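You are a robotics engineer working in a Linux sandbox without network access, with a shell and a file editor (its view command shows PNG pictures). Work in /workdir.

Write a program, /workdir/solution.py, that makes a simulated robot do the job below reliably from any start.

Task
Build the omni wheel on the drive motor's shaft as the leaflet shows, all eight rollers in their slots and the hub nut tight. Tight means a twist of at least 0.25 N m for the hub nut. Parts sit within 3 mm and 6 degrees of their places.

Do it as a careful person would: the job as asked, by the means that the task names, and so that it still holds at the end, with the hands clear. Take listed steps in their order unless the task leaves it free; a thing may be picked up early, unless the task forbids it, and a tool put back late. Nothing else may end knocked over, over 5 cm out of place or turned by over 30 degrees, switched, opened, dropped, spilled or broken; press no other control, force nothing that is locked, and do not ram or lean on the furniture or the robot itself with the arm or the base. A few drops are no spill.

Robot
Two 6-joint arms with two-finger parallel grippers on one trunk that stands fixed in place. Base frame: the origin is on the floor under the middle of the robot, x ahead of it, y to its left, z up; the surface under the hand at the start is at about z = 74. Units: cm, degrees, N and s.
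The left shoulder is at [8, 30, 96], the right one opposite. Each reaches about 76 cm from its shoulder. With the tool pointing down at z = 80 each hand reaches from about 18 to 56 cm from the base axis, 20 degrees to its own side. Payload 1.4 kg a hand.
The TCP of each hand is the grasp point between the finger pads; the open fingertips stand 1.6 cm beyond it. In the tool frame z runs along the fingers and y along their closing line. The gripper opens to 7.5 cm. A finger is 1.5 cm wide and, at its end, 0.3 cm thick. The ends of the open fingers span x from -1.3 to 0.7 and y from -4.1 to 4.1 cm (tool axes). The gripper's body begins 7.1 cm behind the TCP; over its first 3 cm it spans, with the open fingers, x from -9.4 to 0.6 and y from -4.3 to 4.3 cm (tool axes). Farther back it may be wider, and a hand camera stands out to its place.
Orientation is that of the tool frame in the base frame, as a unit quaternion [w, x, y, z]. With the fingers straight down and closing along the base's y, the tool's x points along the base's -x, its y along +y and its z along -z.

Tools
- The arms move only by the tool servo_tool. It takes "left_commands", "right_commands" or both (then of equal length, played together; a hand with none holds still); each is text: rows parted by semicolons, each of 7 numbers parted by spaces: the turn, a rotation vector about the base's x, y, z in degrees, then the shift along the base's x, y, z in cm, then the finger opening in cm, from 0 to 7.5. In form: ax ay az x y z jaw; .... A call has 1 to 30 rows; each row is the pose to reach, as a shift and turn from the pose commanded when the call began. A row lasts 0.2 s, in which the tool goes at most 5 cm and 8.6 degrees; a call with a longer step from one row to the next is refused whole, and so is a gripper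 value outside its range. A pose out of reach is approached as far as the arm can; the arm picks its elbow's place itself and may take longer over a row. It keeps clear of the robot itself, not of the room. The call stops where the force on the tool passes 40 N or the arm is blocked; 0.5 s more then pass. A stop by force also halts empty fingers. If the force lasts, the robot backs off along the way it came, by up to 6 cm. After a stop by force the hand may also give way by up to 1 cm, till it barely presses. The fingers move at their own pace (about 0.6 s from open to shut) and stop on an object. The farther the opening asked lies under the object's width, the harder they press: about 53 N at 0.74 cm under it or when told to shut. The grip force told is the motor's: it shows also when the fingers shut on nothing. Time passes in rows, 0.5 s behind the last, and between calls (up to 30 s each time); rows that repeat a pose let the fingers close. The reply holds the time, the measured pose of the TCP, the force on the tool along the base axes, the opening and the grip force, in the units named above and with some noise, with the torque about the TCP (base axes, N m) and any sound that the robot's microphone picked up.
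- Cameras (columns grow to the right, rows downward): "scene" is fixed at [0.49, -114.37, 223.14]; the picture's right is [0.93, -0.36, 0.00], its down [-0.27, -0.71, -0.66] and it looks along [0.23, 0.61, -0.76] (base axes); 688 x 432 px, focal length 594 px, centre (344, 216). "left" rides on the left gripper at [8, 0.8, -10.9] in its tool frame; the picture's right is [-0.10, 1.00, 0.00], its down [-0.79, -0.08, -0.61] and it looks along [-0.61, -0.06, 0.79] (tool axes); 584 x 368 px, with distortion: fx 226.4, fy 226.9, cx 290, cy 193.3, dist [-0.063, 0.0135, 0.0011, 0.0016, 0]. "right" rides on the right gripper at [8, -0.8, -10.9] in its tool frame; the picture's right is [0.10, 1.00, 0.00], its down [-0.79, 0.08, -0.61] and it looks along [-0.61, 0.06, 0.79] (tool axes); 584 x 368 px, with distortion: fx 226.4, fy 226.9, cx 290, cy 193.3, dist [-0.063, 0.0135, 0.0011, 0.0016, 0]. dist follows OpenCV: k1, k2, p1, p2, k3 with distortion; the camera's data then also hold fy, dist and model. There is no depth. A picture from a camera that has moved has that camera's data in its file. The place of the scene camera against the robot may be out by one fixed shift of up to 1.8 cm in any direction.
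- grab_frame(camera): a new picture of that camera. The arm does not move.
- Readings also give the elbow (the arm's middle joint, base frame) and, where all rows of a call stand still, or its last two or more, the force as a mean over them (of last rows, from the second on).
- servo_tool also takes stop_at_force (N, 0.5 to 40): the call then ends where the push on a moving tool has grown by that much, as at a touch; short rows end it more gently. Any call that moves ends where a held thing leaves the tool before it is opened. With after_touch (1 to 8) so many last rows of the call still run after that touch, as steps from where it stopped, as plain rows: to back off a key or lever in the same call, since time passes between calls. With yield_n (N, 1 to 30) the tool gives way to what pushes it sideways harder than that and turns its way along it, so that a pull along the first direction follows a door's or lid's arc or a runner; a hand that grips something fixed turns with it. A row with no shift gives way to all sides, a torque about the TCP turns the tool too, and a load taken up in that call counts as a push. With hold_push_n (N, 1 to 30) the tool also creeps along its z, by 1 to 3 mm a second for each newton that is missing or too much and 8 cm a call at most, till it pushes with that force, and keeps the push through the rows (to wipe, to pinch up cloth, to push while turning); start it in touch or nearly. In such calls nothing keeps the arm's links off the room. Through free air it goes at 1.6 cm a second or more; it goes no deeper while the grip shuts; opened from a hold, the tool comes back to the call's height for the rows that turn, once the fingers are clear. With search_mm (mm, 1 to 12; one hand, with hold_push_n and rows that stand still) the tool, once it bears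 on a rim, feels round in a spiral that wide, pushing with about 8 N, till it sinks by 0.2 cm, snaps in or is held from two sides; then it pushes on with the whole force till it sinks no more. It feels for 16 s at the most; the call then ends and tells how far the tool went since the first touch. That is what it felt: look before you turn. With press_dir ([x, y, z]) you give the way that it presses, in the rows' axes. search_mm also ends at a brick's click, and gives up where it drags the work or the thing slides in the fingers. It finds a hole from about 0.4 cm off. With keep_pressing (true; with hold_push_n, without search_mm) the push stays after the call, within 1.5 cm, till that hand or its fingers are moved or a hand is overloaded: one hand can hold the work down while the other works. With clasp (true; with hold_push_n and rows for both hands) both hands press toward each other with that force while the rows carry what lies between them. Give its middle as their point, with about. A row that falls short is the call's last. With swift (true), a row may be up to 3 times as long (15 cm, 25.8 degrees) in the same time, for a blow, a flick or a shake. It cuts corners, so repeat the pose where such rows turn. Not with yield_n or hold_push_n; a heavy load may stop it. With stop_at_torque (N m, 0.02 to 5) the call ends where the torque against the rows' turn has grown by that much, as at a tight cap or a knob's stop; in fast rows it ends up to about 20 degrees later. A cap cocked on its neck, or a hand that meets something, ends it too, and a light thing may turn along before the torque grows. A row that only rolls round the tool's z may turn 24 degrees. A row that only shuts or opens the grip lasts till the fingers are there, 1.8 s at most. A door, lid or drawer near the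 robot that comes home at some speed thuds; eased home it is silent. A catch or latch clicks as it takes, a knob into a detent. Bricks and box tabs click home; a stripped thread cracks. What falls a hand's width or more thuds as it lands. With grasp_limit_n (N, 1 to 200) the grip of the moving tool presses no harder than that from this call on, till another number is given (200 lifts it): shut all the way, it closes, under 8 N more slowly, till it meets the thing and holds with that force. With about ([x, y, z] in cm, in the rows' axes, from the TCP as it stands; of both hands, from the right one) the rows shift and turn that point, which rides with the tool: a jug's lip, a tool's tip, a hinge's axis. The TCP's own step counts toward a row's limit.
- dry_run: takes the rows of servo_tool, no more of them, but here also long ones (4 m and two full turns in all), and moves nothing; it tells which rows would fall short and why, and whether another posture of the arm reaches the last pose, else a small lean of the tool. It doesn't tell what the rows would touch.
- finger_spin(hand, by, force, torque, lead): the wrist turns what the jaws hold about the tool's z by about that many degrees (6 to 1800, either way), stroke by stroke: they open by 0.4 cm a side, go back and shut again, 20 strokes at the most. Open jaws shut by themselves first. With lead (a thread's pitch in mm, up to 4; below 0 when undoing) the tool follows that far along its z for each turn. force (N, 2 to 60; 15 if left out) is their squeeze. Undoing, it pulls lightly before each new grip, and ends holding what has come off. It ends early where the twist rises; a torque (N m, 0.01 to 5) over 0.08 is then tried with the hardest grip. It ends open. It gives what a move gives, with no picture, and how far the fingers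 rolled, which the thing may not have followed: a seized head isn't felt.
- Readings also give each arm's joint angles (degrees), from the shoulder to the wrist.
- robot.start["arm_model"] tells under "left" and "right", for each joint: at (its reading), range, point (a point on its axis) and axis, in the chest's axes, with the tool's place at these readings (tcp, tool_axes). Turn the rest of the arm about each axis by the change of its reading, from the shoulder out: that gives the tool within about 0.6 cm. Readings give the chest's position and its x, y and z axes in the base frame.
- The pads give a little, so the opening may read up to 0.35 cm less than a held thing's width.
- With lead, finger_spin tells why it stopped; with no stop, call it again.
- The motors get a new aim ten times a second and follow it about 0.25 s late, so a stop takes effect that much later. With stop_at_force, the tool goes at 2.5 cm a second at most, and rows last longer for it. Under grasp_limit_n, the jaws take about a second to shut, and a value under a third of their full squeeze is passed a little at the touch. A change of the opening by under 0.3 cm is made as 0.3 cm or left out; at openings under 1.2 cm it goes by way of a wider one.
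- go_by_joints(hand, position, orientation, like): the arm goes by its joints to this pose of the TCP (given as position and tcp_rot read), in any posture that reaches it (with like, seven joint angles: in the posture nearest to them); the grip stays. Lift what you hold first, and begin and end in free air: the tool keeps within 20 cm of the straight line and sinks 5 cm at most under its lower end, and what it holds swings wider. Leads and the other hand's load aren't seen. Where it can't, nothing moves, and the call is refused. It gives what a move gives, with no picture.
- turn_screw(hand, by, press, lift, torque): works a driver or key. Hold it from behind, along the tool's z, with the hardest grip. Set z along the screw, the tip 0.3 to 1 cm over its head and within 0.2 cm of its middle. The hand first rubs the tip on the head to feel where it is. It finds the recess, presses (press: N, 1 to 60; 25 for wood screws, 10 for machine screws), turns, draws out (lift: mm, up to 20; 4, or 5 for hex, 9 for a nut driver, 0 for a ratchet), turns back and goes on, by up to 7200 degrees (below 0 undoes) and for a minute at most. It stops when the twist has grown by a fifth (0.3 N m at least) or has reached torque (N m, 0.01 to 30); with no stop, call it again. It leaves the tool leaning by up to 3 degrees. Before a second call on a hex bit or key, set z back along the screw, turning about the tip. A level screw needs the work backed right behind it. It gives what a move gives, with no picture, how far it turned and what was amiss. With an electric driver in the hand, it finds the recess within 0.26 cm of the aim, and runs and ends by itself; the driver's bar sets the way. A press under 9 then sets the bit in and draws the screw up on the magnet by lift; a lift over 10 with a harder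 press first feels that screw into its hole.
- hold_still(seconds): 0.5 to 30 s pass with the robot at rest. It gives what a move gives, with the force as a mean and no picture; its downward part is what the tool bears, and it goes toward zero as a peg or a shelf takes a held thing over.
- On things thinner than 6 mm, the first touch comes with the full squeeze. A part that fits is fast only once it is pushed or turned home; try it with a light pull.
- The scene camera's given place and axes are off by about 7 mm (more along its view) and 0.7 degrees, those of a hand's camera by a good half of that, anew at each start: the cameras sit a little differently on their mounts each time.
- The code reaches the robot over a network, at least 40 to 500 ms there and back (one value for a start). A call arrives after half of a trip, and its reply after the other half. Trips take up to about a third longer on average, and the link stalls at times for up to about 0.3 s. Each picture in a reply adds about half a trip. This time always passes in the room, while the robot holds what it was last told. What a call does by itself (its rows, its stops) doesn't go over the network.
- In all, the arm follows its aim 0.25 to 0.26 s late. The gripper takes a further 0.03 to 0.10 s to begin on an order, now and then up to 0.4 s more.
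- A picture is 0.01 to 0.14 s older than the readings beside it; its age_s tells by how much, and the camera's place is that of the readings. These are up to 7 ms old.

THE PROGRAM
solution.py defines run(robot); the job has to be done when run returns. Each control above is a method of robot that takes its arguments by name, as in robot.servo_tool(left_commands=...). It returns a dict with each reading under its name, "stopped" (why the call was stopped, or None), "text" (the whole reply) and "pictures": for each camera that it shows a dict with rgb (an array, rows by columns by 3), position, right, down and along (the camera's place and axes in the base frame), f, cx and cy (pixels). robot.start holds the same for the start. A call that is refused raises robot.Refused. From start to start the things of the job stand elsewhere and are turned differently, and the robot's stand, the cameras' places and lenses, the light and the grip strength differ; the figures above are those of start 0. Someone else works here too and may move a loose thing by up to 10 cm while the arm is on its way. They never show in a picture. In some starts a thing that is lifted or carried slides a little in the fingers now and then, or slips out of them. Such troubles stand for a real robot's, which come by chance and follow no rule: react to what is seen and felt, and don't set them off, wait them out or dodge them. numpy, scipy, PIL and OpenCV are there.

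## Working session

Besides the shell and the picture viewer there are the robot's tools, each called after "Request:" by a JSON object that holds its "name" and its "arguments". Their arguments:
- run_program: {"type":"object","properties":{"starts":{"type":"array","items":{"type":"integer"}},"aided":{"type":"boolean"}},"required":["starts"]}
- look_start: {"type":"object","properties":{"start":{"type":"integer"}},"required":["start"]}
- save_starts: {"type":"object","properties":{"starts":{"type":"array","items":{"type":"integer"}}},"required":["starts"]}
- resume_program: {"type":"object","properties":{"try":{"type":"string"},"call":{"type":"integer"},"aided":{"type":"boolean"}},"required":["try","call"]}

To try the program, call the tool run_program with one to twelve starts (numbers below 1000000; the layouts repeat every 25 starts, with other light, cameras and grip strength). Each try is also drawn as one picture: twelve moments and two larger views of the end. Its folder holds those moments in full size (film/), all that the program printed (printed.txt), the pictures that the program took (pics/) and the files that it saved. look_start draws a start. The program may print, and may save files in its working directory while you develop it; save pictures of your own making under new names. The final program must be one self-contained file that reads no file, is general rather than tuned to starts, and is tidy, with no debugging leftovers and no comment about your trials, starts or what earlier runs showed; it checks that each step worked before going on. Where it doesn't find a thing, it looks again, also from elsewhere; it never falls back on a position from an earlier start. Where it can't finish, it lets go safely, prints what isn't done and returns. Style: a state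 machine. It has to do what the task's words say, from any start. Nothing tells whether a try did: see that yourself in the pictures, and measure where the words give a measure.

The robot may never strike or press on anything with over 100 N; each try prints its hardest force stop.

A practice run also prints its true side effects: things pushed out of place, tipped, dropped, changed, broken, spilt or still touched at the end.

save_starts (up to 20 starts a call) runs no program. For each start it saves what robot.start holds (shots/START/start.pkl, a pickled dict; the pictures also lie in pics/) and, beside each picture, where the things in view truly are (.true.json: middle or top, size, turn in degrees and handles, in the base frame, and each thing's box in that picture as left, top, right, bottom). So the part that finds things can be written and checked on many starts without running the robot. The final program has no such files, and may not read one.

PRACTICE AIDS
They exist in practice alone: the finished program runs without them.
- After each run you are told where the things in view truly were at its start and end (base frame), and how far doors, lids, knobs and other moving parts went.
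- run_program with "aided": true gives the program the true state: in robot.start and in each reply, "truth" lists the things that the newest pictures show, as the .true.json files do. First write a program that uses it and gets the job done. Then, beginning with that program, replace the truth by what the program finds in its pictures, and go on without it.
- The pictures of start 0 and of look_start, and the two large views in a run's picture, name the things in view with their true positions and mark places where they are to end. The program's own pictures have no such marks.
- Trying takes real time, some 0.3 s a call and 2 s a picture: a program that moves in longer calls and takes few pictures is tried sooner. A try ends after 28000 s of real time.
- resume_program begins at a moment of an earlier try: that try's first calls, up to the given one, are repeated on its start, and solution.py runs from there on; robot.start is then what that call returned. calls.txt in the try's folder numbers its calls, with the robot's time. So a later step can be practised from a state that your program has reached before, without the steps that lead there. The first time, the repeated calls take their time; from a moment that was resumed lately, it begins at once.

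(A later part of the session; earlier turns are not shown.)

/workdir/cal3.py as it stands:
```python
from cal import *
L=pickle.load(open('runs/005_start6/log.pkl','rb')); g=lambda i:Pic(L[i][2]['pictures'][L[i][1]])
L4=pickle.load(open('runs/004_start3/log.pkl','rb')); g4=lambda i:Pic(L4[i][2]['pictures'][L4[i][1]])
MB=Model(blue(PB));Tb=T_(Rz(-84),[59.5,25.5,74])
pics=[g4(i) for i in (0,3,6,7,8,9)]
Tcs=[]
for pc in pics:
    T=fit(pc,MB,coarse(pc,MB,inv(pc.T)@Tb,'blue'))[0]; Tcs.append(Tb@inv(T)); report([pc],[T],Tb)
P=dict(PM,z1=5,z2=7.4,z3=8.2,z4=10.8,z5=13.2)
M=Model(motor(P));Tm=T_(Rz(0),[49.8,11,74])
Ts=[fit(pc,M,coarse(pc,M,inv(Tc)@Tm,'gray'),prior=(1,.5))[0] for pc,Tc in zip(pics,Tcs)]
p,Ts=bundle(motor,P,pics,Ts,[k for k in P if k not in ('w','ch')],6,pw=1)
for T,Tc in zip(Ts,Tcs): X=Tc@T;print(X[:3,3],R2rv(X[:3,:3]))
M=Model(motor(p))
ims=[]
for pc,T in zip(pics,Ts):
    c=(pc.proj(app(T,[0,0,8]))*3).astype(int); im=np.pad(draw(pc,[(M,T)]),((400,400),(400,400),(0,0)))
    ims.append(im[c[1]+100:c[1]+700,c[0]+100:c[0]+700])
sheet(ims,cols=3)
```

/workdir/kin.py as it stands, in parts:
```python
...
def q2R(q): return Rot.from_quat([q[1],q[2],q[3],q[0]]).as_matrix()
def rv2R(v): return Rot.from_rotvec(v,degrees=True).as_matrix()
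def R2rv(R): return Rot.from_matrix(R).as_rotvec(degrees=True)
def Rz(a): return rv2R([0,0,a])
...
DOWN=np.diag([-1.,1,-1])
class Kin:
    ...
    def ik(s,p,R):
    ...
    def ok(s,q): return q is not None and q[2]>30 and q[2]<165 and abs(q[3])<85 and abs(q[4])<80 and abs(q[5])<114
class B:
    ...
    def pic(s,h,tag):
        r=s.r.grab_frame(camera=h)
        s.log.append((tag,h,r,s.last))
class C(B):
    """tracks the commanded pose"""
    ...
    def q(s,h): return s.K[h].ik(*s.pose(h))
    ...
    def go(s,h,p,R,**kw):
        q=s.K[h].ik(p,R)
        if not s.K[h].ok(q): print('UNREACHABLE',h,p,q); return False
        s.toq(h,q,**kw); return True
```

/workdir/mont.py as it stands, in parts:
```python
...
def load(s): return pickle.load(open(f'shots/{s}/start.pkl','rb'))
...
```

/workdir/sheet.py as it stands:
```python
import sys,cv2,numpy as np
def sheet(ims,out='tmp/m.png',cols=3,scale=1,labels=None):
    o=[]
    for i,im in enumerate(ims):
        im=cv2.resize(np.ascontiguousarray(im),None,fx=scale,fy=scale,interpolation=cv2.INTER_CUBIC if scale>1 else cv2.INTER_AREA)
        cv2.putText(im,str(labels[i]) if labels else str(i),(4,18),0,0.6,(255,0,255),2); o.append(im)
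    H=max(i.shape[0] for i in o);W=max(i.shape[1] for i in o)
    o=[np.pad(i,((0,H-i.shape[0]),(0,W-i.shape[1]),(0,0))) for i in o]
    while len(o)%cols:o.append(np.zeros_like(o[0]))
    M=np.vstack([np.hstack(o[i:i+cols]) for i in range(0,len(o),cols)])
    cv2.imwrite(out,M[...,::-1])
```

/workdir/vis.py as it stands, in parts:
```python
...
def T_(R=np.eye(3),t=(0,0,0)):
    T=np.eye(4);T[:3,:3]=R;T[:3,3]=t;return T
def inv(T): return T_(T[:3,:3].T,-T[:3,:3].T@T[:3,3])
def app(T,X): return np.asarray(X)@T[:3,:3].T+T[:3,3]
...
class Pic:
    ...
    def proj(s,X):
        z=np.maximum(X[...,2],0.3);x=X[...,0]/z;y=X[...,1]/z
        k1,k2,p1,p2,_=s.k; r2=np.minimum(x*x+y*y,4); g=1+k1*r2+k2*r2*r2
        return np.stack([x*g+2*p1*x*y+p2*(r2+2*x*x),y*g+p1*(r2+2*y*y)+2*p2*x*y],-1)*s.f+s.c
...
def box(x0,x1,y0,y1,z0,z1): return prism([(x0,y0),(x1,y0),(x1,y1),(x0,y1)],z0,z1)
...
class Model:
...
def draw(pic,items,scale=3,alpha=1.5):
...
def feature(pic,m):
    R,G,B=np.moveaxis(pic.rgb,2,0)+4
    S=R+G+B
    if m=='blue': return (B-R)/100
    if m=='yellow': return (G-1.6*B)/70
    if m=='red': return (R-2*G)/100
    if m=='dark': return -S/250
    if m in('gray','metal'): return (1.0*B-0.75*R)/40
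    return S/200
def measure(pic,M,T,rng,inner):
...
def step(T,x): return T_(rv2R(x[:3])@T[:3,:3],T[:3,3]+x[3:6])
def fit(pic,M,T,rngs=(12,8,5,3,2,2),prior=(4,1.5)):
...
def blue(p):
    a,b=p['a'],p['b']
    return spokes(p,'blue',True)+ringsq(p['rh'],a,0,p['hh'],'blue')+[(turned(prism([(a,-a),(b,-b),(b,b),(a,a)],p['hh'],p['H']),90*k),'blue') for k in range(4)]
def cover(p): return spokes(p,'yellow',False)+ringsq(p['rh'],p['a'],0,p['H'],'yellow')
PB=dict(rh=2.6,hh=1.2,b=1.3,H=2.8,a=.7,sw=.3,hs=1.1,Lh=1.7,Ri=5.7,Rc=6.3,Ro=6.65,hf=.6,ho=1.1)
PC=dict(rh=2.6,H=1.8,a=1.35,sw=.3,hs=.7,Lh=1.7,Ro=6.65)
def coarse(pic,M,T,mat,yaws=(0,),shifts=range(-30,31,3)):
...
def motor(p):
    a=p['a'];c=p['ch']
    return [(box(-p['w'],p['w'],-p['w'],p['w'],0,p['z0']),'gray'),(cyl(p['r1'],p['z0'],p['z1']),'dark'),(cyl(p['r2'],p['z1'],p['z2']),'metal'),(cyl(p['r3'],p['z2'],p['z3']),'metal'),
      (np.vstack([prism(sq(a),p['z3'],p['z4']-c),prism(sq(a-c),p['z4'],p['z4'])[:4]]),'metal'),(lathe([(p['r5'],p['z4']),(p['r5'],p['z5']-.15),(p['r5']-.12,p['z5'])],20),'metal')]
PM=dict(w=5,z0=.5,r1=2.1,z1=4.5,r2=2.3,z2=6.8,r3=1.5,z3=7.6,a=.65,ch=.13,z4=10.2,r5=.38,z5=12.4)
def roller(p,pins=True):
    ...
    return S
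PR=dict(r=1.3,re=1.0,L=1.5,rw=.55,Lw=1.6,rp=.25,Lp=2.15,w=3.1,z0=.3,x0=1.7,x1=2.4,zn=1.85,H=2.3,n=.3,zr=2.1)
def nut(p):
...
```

View /workdir/tmp/m.png

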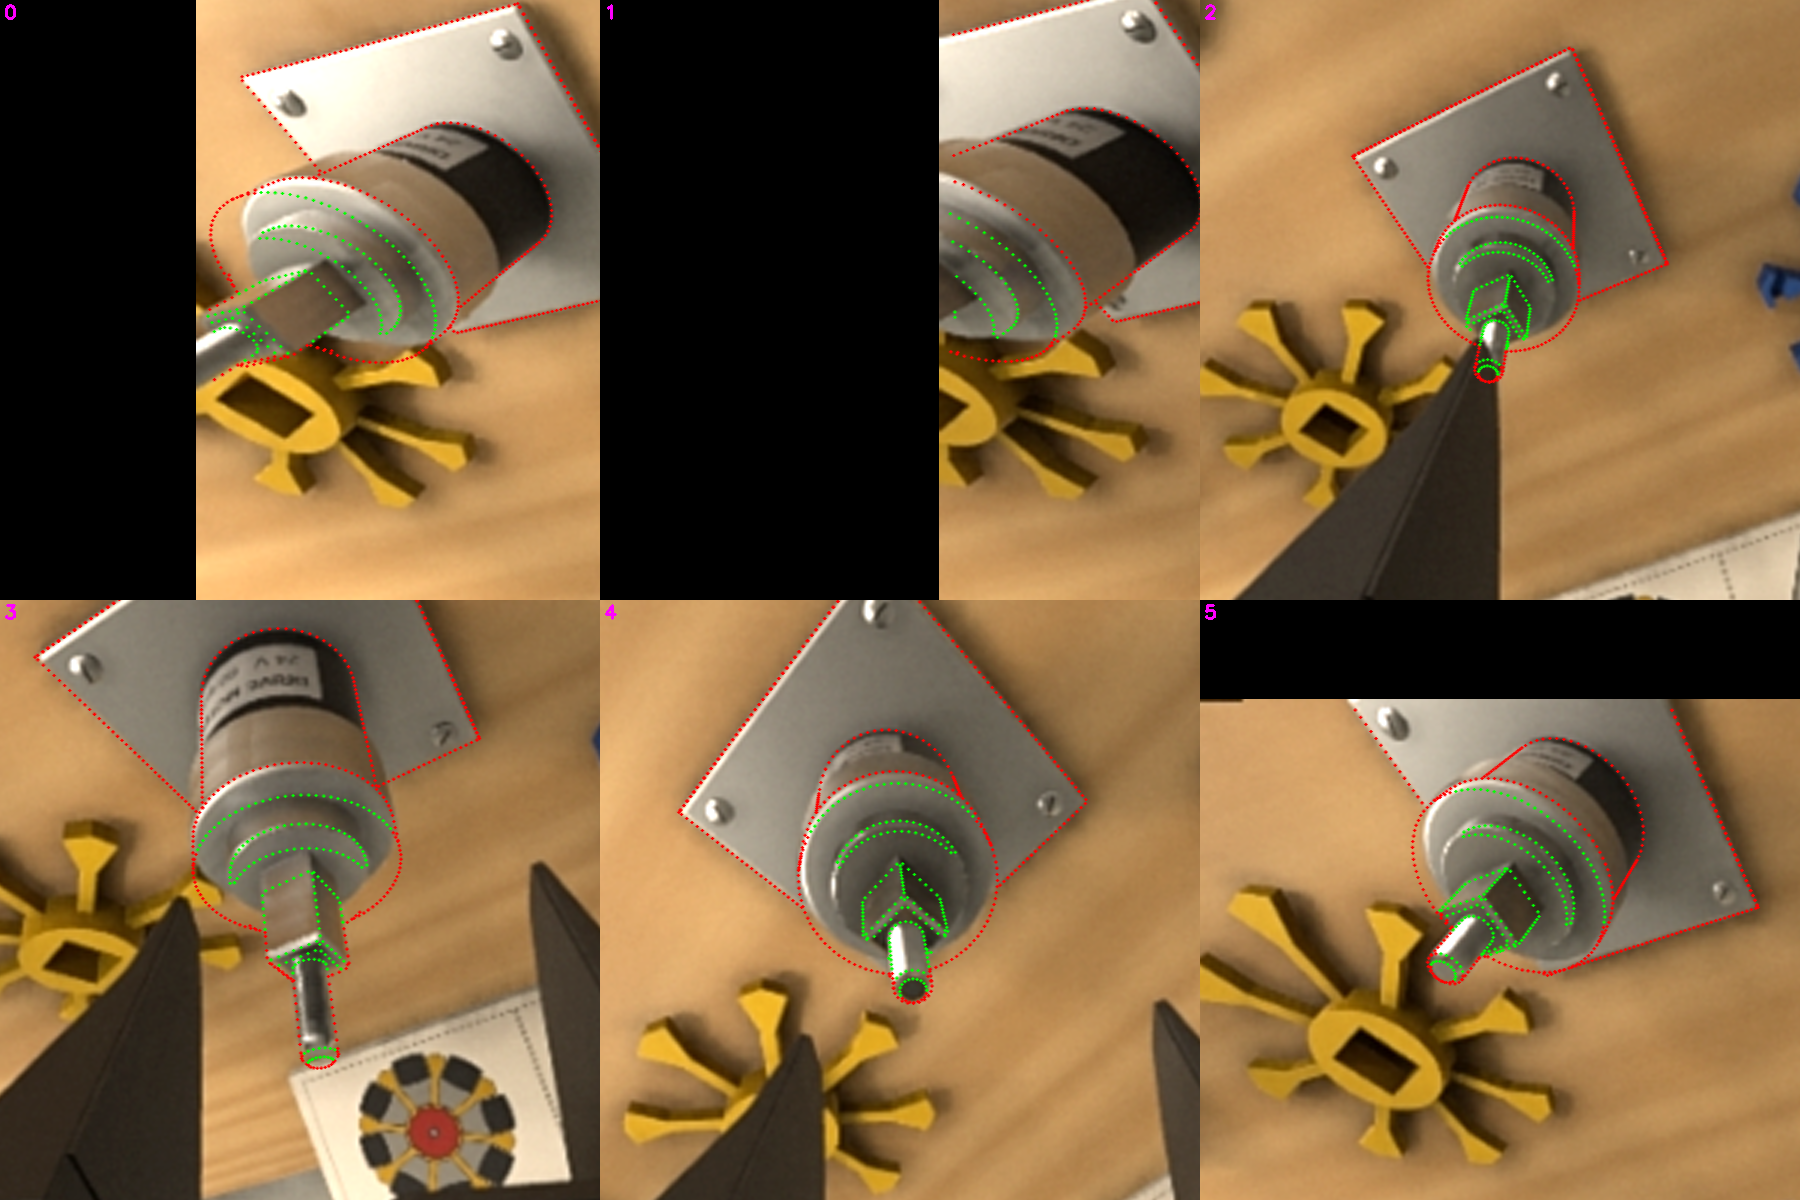

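```bash
cd /workdir; sed -i "s/^P=dict(PM.*/P=dict(PM,z0=.6,r1=2.4,z1=4.0,r2=2.6,z2=6.6,r3=1.7,z3=7.6,a=.7,z4=10.4,r5=.4,z5=12.9)/; s/not in ('w','ch')/not in ('w','ch','z0')/; s/pics=\[g4(i) for i in (0,3,6,7,8,9)\]/pics=[g4(i) for i in (0,6,7,8,9)]/; s/sheet(ims,cols=3)/sheet(ims[2:5],cols=3)/" cal3.py; python3 cal3.py | tail -6
```

```text
{'w': 5.0, 'z0': 0.6, 'r1': 2.437, 'z1': 4.393, 'r2': 2.697, 'z2': 6.643, 'r3': 1.802, 'z3': 7.682, 'a': 0.708, 'ch': 0.13, 'z4': 10.37, 'r5': 0.432, 'z5': 12.67} bias -0.2081979099968829 med 0.18802858967164046
[49.45  9.91 73.86] [ 0.54  0.09 -0.14]
[49.41 10.   73.95] [-0.2  -0.21 -0.38]
[49.67 10.02 74.12] [-0.38 -2.1  -0.33]
[49.4  10.06 74.06] [-0.14 -0.16 -0.34]
[49.4   9.9  73.96] [-0.33 -0.03 -0.64]
```

View /workdir/tmp/m.png

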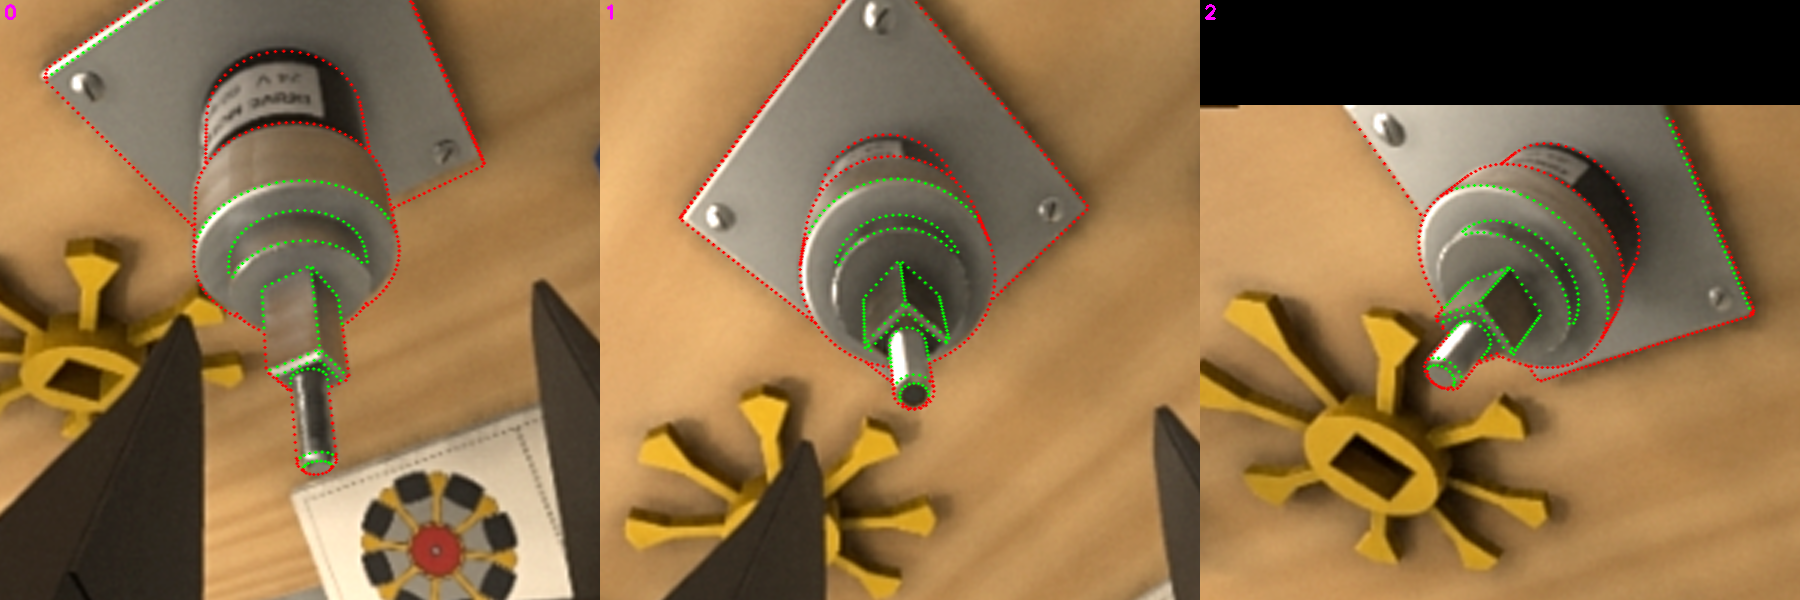

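```bash
cd /workdir; python3 - <<'E'
s=open('/workdir/vis.py').read()
s=s.replace("PM=dict(w=5,z0=.5,r1=2.1,z1=4.5,r2=2.3,z2=6.8,r3=1.5,z3=7.6,a=.65,ch=.13,z4=10.2,r5=.38,z5=12.4)","PM=dict(w=5,z0=.6,r1=2.42,z1=4.4,r2=2.68,z2=6.62,r3=1.8,z3=7.65,a=.69,ch=.13,z4=10.38,r5=.41,z5=12.67)")
s=s.replace("PB=dict(rh=2.6,hh=1.2,b=1.3,H=2.8,a=.7,sw=.3,hs=1.1,Lh=1.7,Ri=5.7,Rc=6.3,Ro=6.65,hf=.6,ho=1.1)","PB=dict(rh=2.6,hh=1.17,b=1.3,H=2.8,a=.715,sw=.3,hs=1.12,Lh=1.7,Ri=5.72,Rc=6.29,Ro=6.65,hf=.6,ho=1.12)")
s=s.replace("PC=dict(rh=2.6,H=1.8,a=1.35,sw=.3,hs=.7","PC=dict(rh=2.62,H=1.76,a=1.32,sw=.3,hs=.78")
s=s.replace("PR=dict(r=1.3,re=1.0,L=1.5,rw=.55,Lw=1.6,rp=.25,Lp=2.15,w=3.1,z0=.3,x0=1.7,x1=2.4,zn=1.85,H=2.3,n=.3,zr=2.1)","PR=dict(r=1.3,re=1.1,L=1.6,rw=.65,Lw=1.66,rp=.25,Lp=2.15,w=3.1,z0=.5,x0=1.72,x1=2.46,zn=1.85,H=2.3,n=.32,zr=2.1)")
open('/workdir/vis.py','w').write(s)
E
cat > solution.py <<'E'
import sys,pickle
sys.path.insert(0,'/workdir')
from kin import *
def run(robot):
    b=C(robot); rng=np.random.default_rng(1)
    for h in('left','right'): b.go(h,[33,35 if h=='left' else -35,102],DOWN)
    for h,sg in(('left',1),('right',-1)):
        n=0
        while n<22:
            p=np.array([rng.uniform(36,58),sg*rng.uniform(-8,35),rng.uniform(94,98)])
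            az=np.degrees(np.arctan2(p[1]-30*sg,p[0]-6)); tilt=rng.uniform(0,35); td=az+rng.uniform(-50,50)
            R=rv2R(tilt*np.array([np.sin(np.radians(td)),-np.cos(np.radians(td)),0]))@Rz(az+rng.uniform(-105,105))@DOWN
            if not b.K[h].ok(b.K[h].ik(p,R)): continue
            b.jaw[h]=[7.5,5.5,3.5,1.5,0][n%5]
            b.go(h,p,R,wait=4); b.pic(h,'cal'); n+=1
        b.go(h,[33,35*sg,102],DOWN)
    pickle.dump(b.log,open('log.pkl','wb'));pickle.dump(b.rec,open('rec.pkl','wb'))
E
```

```text
(no output)
```

Request:
{"name": "run_program", "arguments": {"starts": [3,18,23], "aided": true}}

```text
start 3: the program ran to its end; ended at 185 s after 89 calls; force stops 0; side effects: none; picture: runs/007_start3/film.png
truly, at the start (base frame, cm): slotted wheel half middle [59.5, 25.5, 75.4], turned -84.0 degrees; wheel cover middle [55.4, -4.0, 74.9], turned -160.0 degrees; roller middle [48.5, 45.0, 76.1], turned -89.0 degrees; roller middle [53.1, 45.0, 76.1], turned -89.0 degrees; roller middle [57.7, 45.1, 76.1], turned -89.0 degrees; roller middle [62.3, 45.2, 76.1], turned -89.0 degrees; roller middle [39.1, -20.3, 76.1], turned -89.0 degrees; roller middle [43.7, -20.2, 76.1], turned -89.0 degrees; roller middle [48.3, -20.1, 76.1], turned -89.0 degrees; roller middle [52.9, -20.0, 76.1], turned -89.0 degrees; hub nut middle [35.7, 0.3, 74.9], turned -150.0 degrees; roller cradle middle [46.0, -20.1, 75.1], turned -89.0 degrees; roller cradle middle [55.5, 45.1, 75.1], turned -89.0 degrees
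truly, at the end (base frame, cm): slotted wheel half middle [59.5, 25.5, 75.4], turned -84.0 degrees; wheel cover middle [55.4, -4.0, 74.9], turned -160.0 degrees; roller middle [48.5, 45.0, 76.1], turned -89.0 degrees; roller middle [53.1, 45.0, 76.1], turned -89.0 degrees; roller middle [57.7, 45.1, 76.1], turned -89.0 degrees; roller middle [62.3, 45.2, 76.1], turned -89.0 degrees; roller middle [39.1, -20.3, 76.1], turned -89.0 degrees; roller middle [43.7, -20.2, 76.1], turned -89.0 degrees; roller middle [48.3, -20.1, 76.1], turned -89.0 degrees; roller middle [52.9, -20.0, 76.1], turned -89.0 degrees; hub nut middle [35.7, 0.3, 74.9], turned -150.0 degrees; roller cradle middle [46.0, -20.1, 75.1], turned -89.0 degrees; roller cradle middle [55.5, 45.1, 75.1], turned -89.0 degrees; wheel leaflet middle [84.0, 15.9, 87.3], turned -88.0 degrees
UNREACHABLE left [33, 35, 102] [ 9.047572   10.70829976 83.72155269 85.57014755 -0.         -9.047572  ]
UNREACHABLE right [33, -35, 102] [-9.047572   10.70829976 83.72155269 85.57014755 -0.          9.047572  ]
UNREACHABLE left [33, 35, 102] [ 9.047572   10.70829976 83.72155269 85.57014755 -0.         -9.047572  ]
UNREACHABLE right [33, -35, 102] [-9.047572   10.70829976 83.72155269 85.57014755 -0.          9.047572  ]

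start 18: the program ran to its end; ended at 184 s after 89 calls; force stops 0; side effects: none; picture: runs/007_start18/film.png
truly, at the start (base frame, cm): slotted wheel half middle [62.1, 23.4, 75.4], turned -82.0 degrees; wheel cover middle [56.9, -13.0, 74.9], turned 174.0 degrees; roller middle [47.1, 39.7, 76.1], turned -99.0 degrees; roller middle [51.7, 39.0, 76.1], turned -99.0 degrees; roller middle [56.2, 38.3, 76.1], turned -99.0 degrees; roller middle [60.8, 37.6, 76.1], turned -99.0 degrees; roller middle [49.1, -28.8, 76.1], turned -125.0 degrees; roller middle [52.9, -31.4, 76.1], turned -125.0 degrees; roller middle [56.7, -34.0, 76.1], turned -125.0 degrees; roller middle [60.4, -36.7, 76.1], turned -125.0 degrees; hub nut middle [38.2, -13.4, 74.9], turned 74.0 degrees; roller cradle middle [54.8, -32.8, 75.1], turned -125.0 degrees; link middle [39.0, -81.0, 75.9], turned -90.0 degrees; parts board middle [44.7, -81.0, 74.8], turned -90.0 degrees; roller cradle middle [54.0, 38.6, 75.1], turned -99.0 degrees; slider middle [44.2, -92.7, 74.9], turned -91.0 degrees
truly, at the end (base frame, cm): slotted wheel half middle [62.1, 23.4, 75.4], turned -82.0 degrees; wheel cover middle [56.9, -13.0, 74.9], turned 174.0 degrees; roller middle [47.1, 39.7, 76.1], turned -99.0 degrees; roller middle [51.7, 39.0, 76.1], turned -99.0 degrees; roller middle [56.2, 38.3, 76.1], turned -99.0 degrees; roller middle [60.8, 37.6, 76.1], turned -99.0 degrees; roller middle [49.1, -28.8, 76.1], turned -125.0 degrees; roller middle [52.9, -31.4, 76.1], turned -125.0 degrees; roller middle [56.7, -34.0, 76.1], turned -125.0 degrees; roller middle [60.4, -36.7, 76.1], turned -125.0 degrees; hub nut middle [38.2, -13.4, 74.9], turned 74.0 degrees; roller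 cradle middle [54.0, 38.6, 75.1], turned -99.0 degrees; roller cradle middle [54.8, -32.8, 75.1], turned -125.0 degrees; wheel leaflet middle [83.6, 7.5, 87.3], turned -92.0 degrees
UNREACHABLE left [33, 35, 102] [ 9.047572   10.70829976 83.72155269 85.57014755 -0.         -9.047572  ]
UNREACHABLE right [33, -35, 102] [-9.047572   10.70829976 83.72155269 85.57014755 -0.          9.047572  ]
UNREACHABLE left [33, 35, 102] [ 9.047572   10.70829976 83.72155269 85.57014755 -0.         -9.047572  ]
UNREACHABLE right [33, -35, 102] [-9.047572   10.70829976 83.72155269 85.57014755 -0.          9.047572  ]

start 23: the program ran to its end; ended at 203 s after 89 calls; force stops 0; side effects: none; picture: runs/007_start23/film.png
truly, at the start (base frame, cm): slotted wheel half middle [51.6, 17.4, 75.4], turned 71.0 degrees; wheel cover middle [56.7, -19.1, 74.9], turned 145.0 degrees; roller middle [42.9, 36.7, 76.1], turned -85.0 degrees; roller middle [47.4, 37.1, 76.1], turned -85.0 degrees; roller middle [52.0, 37.5, 76.1], turned -85.0 degrees; roller middle [56.6, 37.8, 76.1], turned -85.0 degrees; roller middle [40.9, -35.5, 76.1], turned -85.0 degrees; roller middle [45.5, -35.1, 76.1], turned -85.0 degrees; roller middle [50.1, -34.7, 76.1], turned -85.0 degrees; roller middle [54.7, -34.3, 76.1], turned -85.0 degrees; hub nut middle [62.8, -37.1, 74.9], turned -80.0 degrees; roller cradle middle [49.8, 37.3, 75.1], turned -85.0 degrees; roller cradle middle [47.9, -34.9, 75.1], turned -85.0 degrees
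truly, at the end (base frame, cm): slotted wheel half middle [51.6, 17.4, 75.4], turned 71.0 degrees; wheel cover middle [56.7, -19.1, 74.9], turned 145.0 degrees; roller middle [42.9, 36.7, 76.1], turned -85.0 degrees; roller middle [47.4, 37.1, 76.1], turned -85.0 degrees; roller middle [52.0, 37.5, 76.1], turned -85.0 degrees; roller middle [56.6, 37.8, 76.1], turned -85.0 degrees; roller middle [40.9, -35.5, 76.1], turned -85.0 degrees; roller middle [45.5, -35.1, 76.1], turned -85.0 degrees; roller middle [50.1, -34.7, 76.1], turned -85.0 degrees; roller middle [54.7, -34.3, 76.1], turned -85.0 degrees; hub nut middle [62.8, -37.1, 74.9], turned -80.0 degrees; roller cradle middle [49.8, 37.3, 75.1], turned -85.0 degrees; roller cradle middle [47.9, -34.9, 75.1], turned -85.0 degrees; wheel leaflet middle [85.2, 10.9, 87.3], turned -94.0 degrees
UNREACHABLE left [33, 35, 102] [ 9.047572   10.70829976 83.72155269 85.57014755 -0.         -9.047572  ]
UNREACHABLE right [33, -35, 102] [-9.047572   10.70829976 83.72155269 85.57014755 -0.          9.047572  ]
UNREACHABLE left [33, 35, 102] [ 9.047572   10.70829976 83.72155269 85.57014755 -0.         -9.047572  ]
UNREACHABLE right [33, -35, 102] [-9.047572   10.70829976 83.72155269 85.57014755 -0.          9.047572  ]
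```

```bash
cd /workdir; cat >> vis.py <<'E'
def fingers(p,w):
    S=[]
    lv=[(1.6,p['a0'],p['b0'],p['t0'],p['t0'],0),(-0.8,p['a1'],p['b1'],p['t1'],p['t1'],p['i1']),(-3.5,p['a2'],p['b2'],p['t2'],p['t2'],p['i2'])]
    for sg in(1,-1):
        for l0,l1 in zip(lv,lv[1:]):
            S.append((np.array([q for z,a,b,ta,tb,i in(l0,l1) for q in[(a,i,z),(b,i,z),(b,tb,z),(a,ta,z)]])*[1,sg,1]+[0,sg*(w/2+p['g']),0],'finger'))
    return S
PF=dict(a0=-.5,b0=.55,t0=.3,a1=-2.5,b1=.9,t1=.9,a2=-4.7,b2=1.3,t2=2.0,i1=0,i2=0,g=0)
def mount(h):
    s=1 if h=='left' else -1
    return T_(Rot.from_matrix(np.array([[-0.10*s,1,0],[-0.79,-0.08*s,-0.61],[-0.61,-0.06*s,0.79]]).T).as_matrix(),[8,0.8*s,-10.9])
E
sed -i "s/    if m=='dark': return/    if m in('dark','finger'): return/" vis.py
cat > cal4.py <<'E'
from cal import *
ims=[]
for s in (3,18,23):
    L=pickle.load(open(f'runs/007_start{s}/log.pkl','rb'))
    for h in('left','right'):
        X=[]
        for tag,hh,r,last in L:
            if hh==h:
                pc=Pic(r['pictures'][h]); X.append(inv(T_(q2R(last[h+'_tcp_rot']),last[h+'_position']))@pc.T)
        print(s,h,np.median([x[:3,3] for x in X],0),np.std([x[:3,3] for x in X],0),np.median([R2rv(x[:3,:3]@mount(h)[:3,:3].T) for x in X],0),[l[3][h+'_width'] for l in L if l[1]==h][:5])
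        if s==3:
          for j in(0,2,4):
            ls=[l for l in L if l[1]==h][j::5]; pc=Pic(ls[0][2]['pictures'][h]); pc.rgb=np.max([l[2]['pictures'][h]['rgb'] for l in ls],0).astype(np.float32)
            ims.append(draw(pc,[(Model(fingers(PF,ls[0][3][h+'_width'])),inv(mount(h)))],alpha=2)[420:850,570:1200])
sheet(ims,cols=3)
E
python3 cal4.py
```

```text
3 left [  7.98   0.73 -10.9 ] [0.05 0.03 0.03] [-0.   -0.09 -0.11] [7.5, 5.5, 3.5, 1.5, 0.0]
3 right [  8.03  -0.84 -10.93] [0.08 0.06 0.03] [-0.09 -0.07  0.13] [7.5, 5.5, 3.5, 1.5, 0.0]
18 left [  8.04   0.7  -10.91] [0.07 0.06 0.02] [ 0.04 -0.02 -0.11] [7.5, 5.5, 3.5, 1.5, 0.0]
18 right [  8.04  -0.85 -10.92] [0.06 0.11 0.03] [-0.05 -0.05  0.16] [7.5, 5.5, 3.5, 1.5, 0.0]
23 left [  8.18   0.84 -10.81] [0.05 0.03 0.02] [ 0.07 -0.05 -0.13] [7.49, 5.5, 3.51, 1.48, 0.0]
23 right [  8.    -0.74 -10.9 ] [0.06 0.04 0.02] [-0.02 -0.07  0.11] [7.49, 5.5, 3.51, 1.48, 0.0]
```

View /workdir/tmp/m.png

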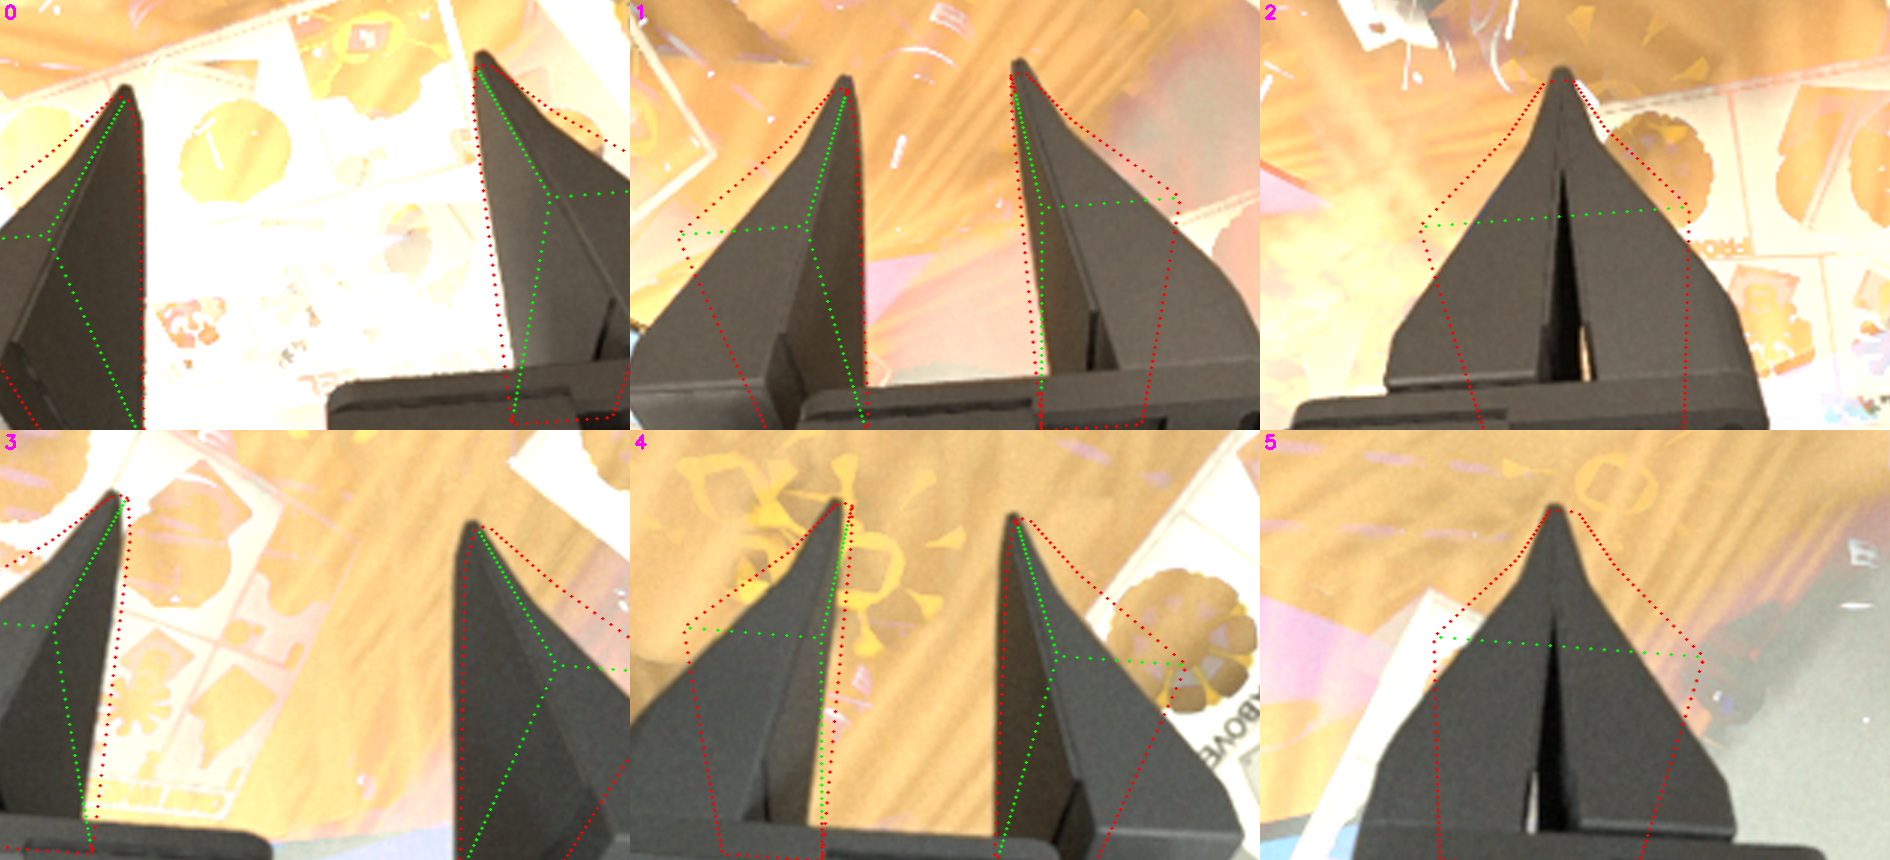

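```bash
cd /workdir; python3 - <<'E'
s=open('/workdir/vis.py').read()
i=s.index("def fingers");j=s.index("def mount")
s=s[:i]+'''def fingers(p,w):
    S=[]
    lv=[(z,p['a%d'%k],p['b%d'%k],p['t%d'%k]) for k,z in enumerate((1.6,-0.8,-5.3))]
    for sg in(1,-1):
        for l0,l1 in zip(lv,lv[1:]):
            S.append((np.array([q for z,a,b,t in(l0,l1) for q in[(a,0,z),(b,0,z),(b,t,z),(a,t,z)]])*[1,sg,1]+[0,sg*(w/2+p['g']),0],'finger'))
    return S
PF=dict(a0=-.5,b0=.6,t0=.2,a1=-2.4,b1=.8,t1=.6,a2=-6.1,b2=1.5,t2=2.1,g=0)
'''+s[j:]
open('/workdir/vis.py','w').write(s)
E
cat > cal4.py <<'E'
from cal import *
D=[];T0=[]
for s in (3,18,23):
    L=pickle.load(open(f'runs/007_start{s}/log.pkl','rb')); st=pickle.load(open(f'shots/{s}/start.pkl','rb'))
    for h in('left','right'):
        X=inv(T_(q2R(st[h+'_tcp_rot']),st[h+'_position']))@Pic(st['pictures'][h]).T; T0.append(inv(X))
        for l in [l for l in L if l[1]==h][:10]: D.append((len(T0)-1,Pic(l[2]['pictures'][h]),l[3][h+'_width']))
p=dict(PF);Ts=list(T0);free=list(p);nf=len(free)
for rng in(8,5,3,2):
    Ms={w:Model(fingers(p,w)) for g,pc,w in D}; ms=[measure(pc,Ms[w],Ts[g],rng,False) for g,pc,w in D]
    def Pts(p,w): M=Ms[w];V=np.vstack([v for v,m in fingers(p,w)]); return V[M.a]*(1-M.fr)+V[M.b]*M.fr
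    dP={w:np.array([(Pts({**p,k:p[k]+1e-3},w)-Pts(p,w))/1e-3 for k in free]) for w in Ms}
    def res(x):
        r=[x[:nf]*3]
        for g in range(6):
            T=step(Ts[g],x[nf+6*g:nf+6*g+6]); r+=[(T[:3,3]-T0[g][:3,3])/.25,R2rv(T[:3,:3]@T0[g][:3,:3].T)/.25]
        for (g,pc,w),m in zip(D,ms):
            i,n,uv,sil,st=m;k=Ms[w].P[i,2]>-4.5; P=Ms[w].P+np.tensordot(x[:nf],dP[w],1)
            r.append(((pc.proj(app(step(Ts[g],x[nf+6*g:nf+6*g+6]),P[i]))-uv)*n).sum(1)[k]*.5)
        return np.concatenate(r)
    s=least_squares(res,np.zeros(nf+36),loss='cauchy',f_scale=0.7,max_nfev=10)
    for k,d in zip(free,s.x): p[k]+=d
    Ts=[step(T,s.x[nf+6*j:nf+6+6*j]) for j,T in enumerate(Ts)]
print({k:round(float(v),3) for k,v in p.items()},np.median(abs(s.fun))*2)
for T,A in zip(Ts,T0): E=inv(A)@T; print(E[:3,3],R2rv(E[:3,:3]),inv(T)[:3,3],inv(A)[:3,3])
sheet([draw(pc,[(Model(fingers(p,w)),Ts[g])],alpha=2)[420:800,570:1200] for g,pc,w in [D[i] for i in(0,2,4,50,52,54)]],cols=3)
E
python3 cal4.py
```

```text
{'a0': -0.708, 'b0': 0.646, 't0': 0.264, 'a1': -2.39, 'b1': 0.673, 't1': 0.616, 'a2': -5.151, 'b2': 0.874, 't2': 2.242, 'g': 0.017} 0.2846846926624351
[-0.    0.    0.26] [ 0.53 -0.03 -0.57] [  7.97   0.67 -11.22] [  7.98   0.7  -10.95]
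[-0.06 -0.26  0.08] [-0.04  0.15  0.17] [  8.11  -0.63 -10.97] [  8.02  -0.87 -10.91]
[ 0.26  0.15 -0.69] [-0.04 -0.12 -0.07] [  7.75   0.59 -10.22] [  8.04   0.72 -10.9 ]
[-0.07  0.43  0.37] [0.39 0.26 0.09] [  8.24  -1.38 -11.21] [  8.12  -0.86 -10.89]
[0.44 0.17 0.48] [ 0.58  0.24 -0.69] [  7.77   0.65 -11.25] [  8.16   0.84 -10.79]
[-0.3   0.09  0.56] [ 0.17 -0.06 -0.2 ] [  8.28  -0.83 -11.46] [  7.99  -0.73 -10.9 ]
```

View /workdir/tmp/m.png

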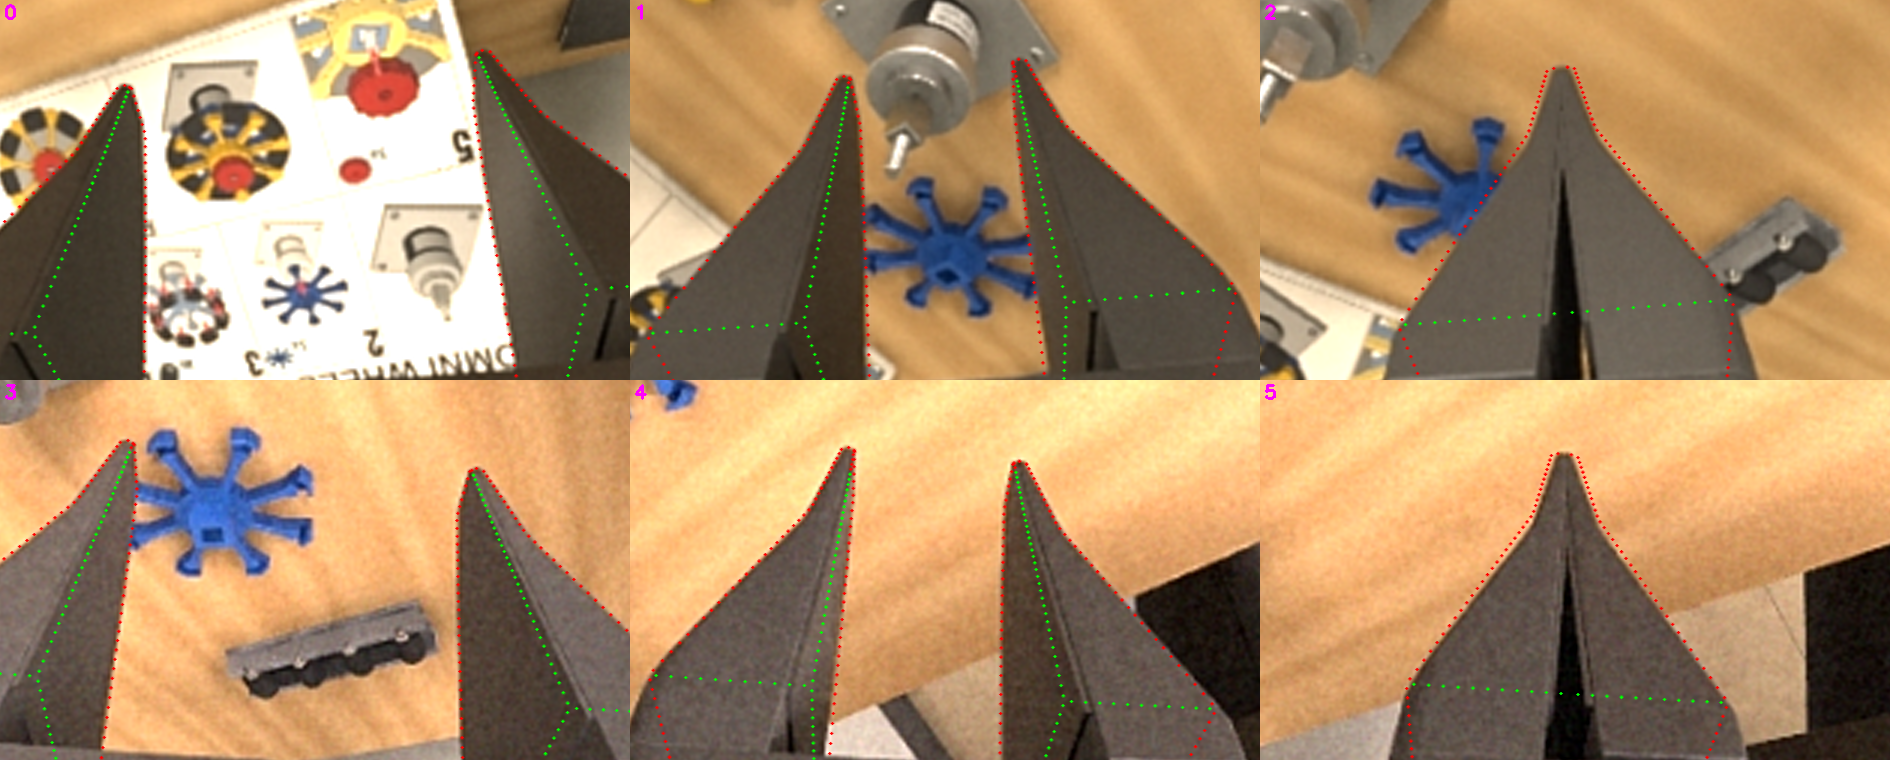

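```bash
cd /workdir; sed -i 's/for l in \[l for l in L if l\[1\]==h\]\[:10\]:/for l in [l for l in L if l[1]==h and l[3][h+"_width"]>1][:12]:/; s/^sheet.*//' cal4.py; cat >> cal4.py <<'E'
M=Model(fingers(p,7.5)); k=M.P[:,2]>-4.5
for a in('P','D','n1','n2','smooth','solid'): setattr(M,a,getattr(M,a)[k])
out=[]
for s in range(25):
    st=pickle.load(open(f'shots/{s}/start.pkl','rb'))
    for h in('left','right'):
        pc=Pic(st['pictures'][h]);X=inv(T_(q2R(st[h+'_tcp_rot']),st[h+'_position']))@pc.T
        T,b,ms=fit(pc,M,coarse(pc,M,inv(X),'finger',shifts=range(-15,16,3)),(8,5,3,2.1,2.1),(0.3,0.4))
        out.append([*(inv(T)[:3,3]-X[:3,3]),*(X@T)[:3,3],*R2rv((X@T)[:3,:3]),b,pc.f[0]])
out=np.array(out);print(out.mean(0),np.median(out,0),out.std(0),sep='\n'); print(out[[6,7,36,37,46,47]])
E
python3 cal4.py
```

```text
{'a0': -0.669, 'b0': 0.636, 't0': 0.277, 'a1': -2.368, 'b1': 0.566, 't1': 0.712, 'a2': -5.136, 'b2': 0.765, 't2': 2.371, 'g': 0.024} 0.19344218808638336
[-0.03 -0.01  0.32] [ 0.45 -0.02 -0.61] [  8.     0.7  -11.28] [  7.98   0.7  -10.95]
[-0.1  -0.26  0.14] [0.03 0.12 0.25] [  8.13  -0.66 -11.03] [  8.02  -0.87 -10.91]
[ 0.23  0.14 -0.64] [-0.16 -0.14 -0.21] [  7.78   0.64 -10.27] [  8.04   0.72 -10.9 ]
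[-0.1   0.45  0.43] [0.79 0.21 0.57] [  8.25  -1.55 -11.27] [  8.12  -0.86 -10.89]
[0.41 0.17 0.54] [ 0.46  0.24 -0.72] [  7.8    0.68 -11.31] [  8.16   0.84 -10.79]
[-0.34  0.1   0.63] [ 0.33 -0.07 -0.1 ] [  8.32  -0.88 -11.53] [  7.99  -0.73 -10.9 ]
[  0.04   0.    -0.07  -0.11  -0.07   0.01   0.22  -0.35   0.16   0.22 226.4 ]
[  0.04   0.    -0.12  -0.11  -0.05   0.06   0.16  -0.49   0.02   0.26 226.4 ]
[0.17 0.08 0.39 0.37 0.24 0.37 0.69 1.3  0.72 0.31 0.  ]
[[  0.13  -0.04  -0.29  -0.02   0.01   0.37   0.39   0.59  -0.33   0.07 226.4 ]
 [ -0.02  -0.1   -0.23  -0.14  -0.23   0.14   0.92  -0.75   1.09   0.25 226.4 ]
 [ -0.22  -0.13   0.62   0.23   0.15  -0.62  -0.07   0.05  -0.02   0.09 226.4 ]
 [  0.    -0.02  -0.61  -0.12   0.38   0.49  -1.13  -0.66  -0.98   0.26 226.4 ]
 [  0.03   0.02  -0.19   0.51   0.2    0.59  -0.63   2.82  -0.66  -0.23 226.4 ]
 [  0.21   0.06  -0.55  -0.32   0.08   0.46  -0.25  -0.57  -0.61   0.39 226.4 ]]
```

```bash
cd /workdir; cat > cal5.py <<'E'
from cal import *
import vis,json
PF=dict(a0=-.65,b0=.64,t0=.27,a1=-2.37,b1=.62,t1=.7,a2=-5.14,b2=.8,t2=2.35,g=.02)
MB=Model(blue(PB));MC=Model(cover(PC));MM=Model(motor(PM))
def gmask(pc,w,Tc):
    m=np.zeros(pc.rgb.shape[:2],np.uint8)
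    for v,_ in fingers(PF,w)+[(box(-6,1.5,-7,7,-9,-5.3),0)]:
        cv2.fillConvexPoly(m,cv2.convexHull(pc.proj(app(Tc,v)).astype(np.int32)),1)
    m[250:]=1
    return cv2.dilate(m,np.ones((7,7)))
om=vis.measure
def meas(pc,M,T,rng,inner):
    r=om(pc,M,T,rng,inner)
    if r is None or not hasattr(pc,'mask'): return r
    uv=np.clip(r[2].round().astype(int),0,[583,367]);k=pc.mask[uv[:,1],uv[:,0]]==0
    return tuple(a[k] for a in r) if k.sum()>10 else None
vis.measure=meas
out={}
for s in (3,18,23):
    L=pickle.load(open(f'runs/007_start{s}/log.pkl','rb')); st=pickle.load(open(f'shots/{s}/start.pkl','rb'))
    tr={t['name']:t for c in('scene','left','right') for t in json.load(open(f'shots/{s}/pics/000_{c}.true.json'))['things']}
    W=[(M,m,T_(Rz(tr[n]['yaw']),[*tr[n]['centre'][:2],74])) for M,m,n in((MB,'blue','slotted wheel half'),(MC,'yellow','wheel cover'))]
    for h in('left','right'):
        X=inv(T_(q2R(st[h+'_tcp_rot']),st[h+'_position']))@Pic(st['pictures'][h]).T; rows=[]
        for tag,hh,r,last in L:
            if hh!=h: continue
            pc=Pic(r['pictures'][h]);pc.mask=gmask(pc,last[h+'_width'],inv(X))
            for j,(M,m,Tw) in enumerate(W):
                T=inv(pc.T)@Tw; uv=pc.proj(T[:3,3])
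                if T[2,3]<5 or np.linalg.norm(T[:3,3])>36 or not(40<uv[0]<544 and 25<uv[1]<230): continue
                try: T,b,ms=fit(pc,M,coarse(pc,M,T,m))
                except Exception as e: continue
                if ms is None: continue
                res=((pc.proj(app(T,M.P[ms[0]]))-ms[2])*ms[1]).sum(1); good=(abs(res[ms[3]]+b)<.5).sum()
                if good>200 and good>.7*ms[3].sum(): rows.append((j,Tw,T,pc.T,X,good,last))
        out[s,h]=rows; print(s,h,len(rows))
pickle.dump(out,open('tmp/cal5.pkl','wb'))
E
time python3 cal5.py
cat > cal6.py <<'E'
from cal import *
out=pickle.load(open('tmp/cal5.pkl','rb'))
for (s,h),rows in out.items():
    K=Kin(h)
    print(s,h)
    if s!=18:continue
    for j,Tw,T,Tc,X,good,last in rows:
        Tr=Tc@inv(X); Tt=Tw@inv(T)@inv(X); q=K.ik(Tr[:3,3],Tr[:3,:3]); qt=K.ik(Tt[:3,3],Tt[:3,:3])
        if q is None or qt is None: continue
        print(j,good,q.round(),'dp',Tt[:3,3]-Tr[:3,3],'dr',R2rv(Tt[:3,:3]@Tr[:3,:3].T),'dq',qt-q)
E
python3 cal6.py
```

```text
3 left 2
3 right 0
18 left 1
18 right 2
23 left 5
23 right 1
3 left
3 right
18 left
0 458 [-1. 33. 70. 52.  2. 83.] dp [0.21 0.07 0.4 ] dr [-0.35 -2.9  -2.45] dq [ 0.57 -1.9   3.25 -4.32 -1.59 -2.59]
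18 right
1 201 [ 10.  22.  86.  62.  -9. -85.] dp [-0.65  0.57  0.72] dr [ 0.34 -3.39  0.06] dq [ 1.15 -4.46  4.97 -3.75 -0.48 -1.03]
1 240 [16. 17. 97. 40. 12. 83.] dp [0.09 0.12 1.42] dr [ 0.22 -2.03  0.37] dq [ 0.21 -1.78 -0.08 -0.09 -0.23  0.31]
23 left
23 right
real	0m2.461s
user	0m2.626s
sys	0m0.121s
```

```bash
cd /workdir; cat > solution.py <<'E'
import sys,pickle
sys.path.insert(0,'/workdir')
from kin import *
def run(robot):
    b=C(robot); rng=np.random.default_rng(1)
    tr={t['name']:np.array(t['centre']) for t in (robot.start['truth']['things'] if isinstance(robot.start['truth'],dict) else robot.start['truth'])}
    for h in('left','right'): b.go(h,[30,35 if h=='left' else -35,100],DOWN)
    for h,sg,nm in(('left',1,'slotted wheel half'),('right',-1,'wheel cover')):
        n=0
        while n<24:
            t=tr[nm]
            az=np.degrees(np.arctan2(t[1]-30*sg,t[0]-6)); tilt=rng.uniform(0,35); td=az+rng.uniform(-70,70)
            R=rv2R(tilt*np.array([np.sin(np.radians(td)),-np.cos(np.radians(td)),0]))@Rz(az+rng.uniform(-105,105))@DOWN
            v=R@(np.array([-0.61,0,0.79])-rng.uniform(.3,.55)*np.array([-0.79,0,-0.61]));v/=np.linalg.norm(v)
            p=t-v*rng.uniform(17,30)-R@np.array([8,0,-10.9])
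            if not b.K[h].ok(b.K[h].ik(p,R)) or p[2]<91 or p[0]>63: continue
            b.go(h,p,R,wait=4); b.pic(h,'cal'); n+=1
        b.go(h,[30,35*sg,100],DOWN)
    pickle.dump(b.log,open('log.pkl','wb'));pickle.dump(b.rec,open('rec.pkl','wb'))
E
```

```text
(no output)
```

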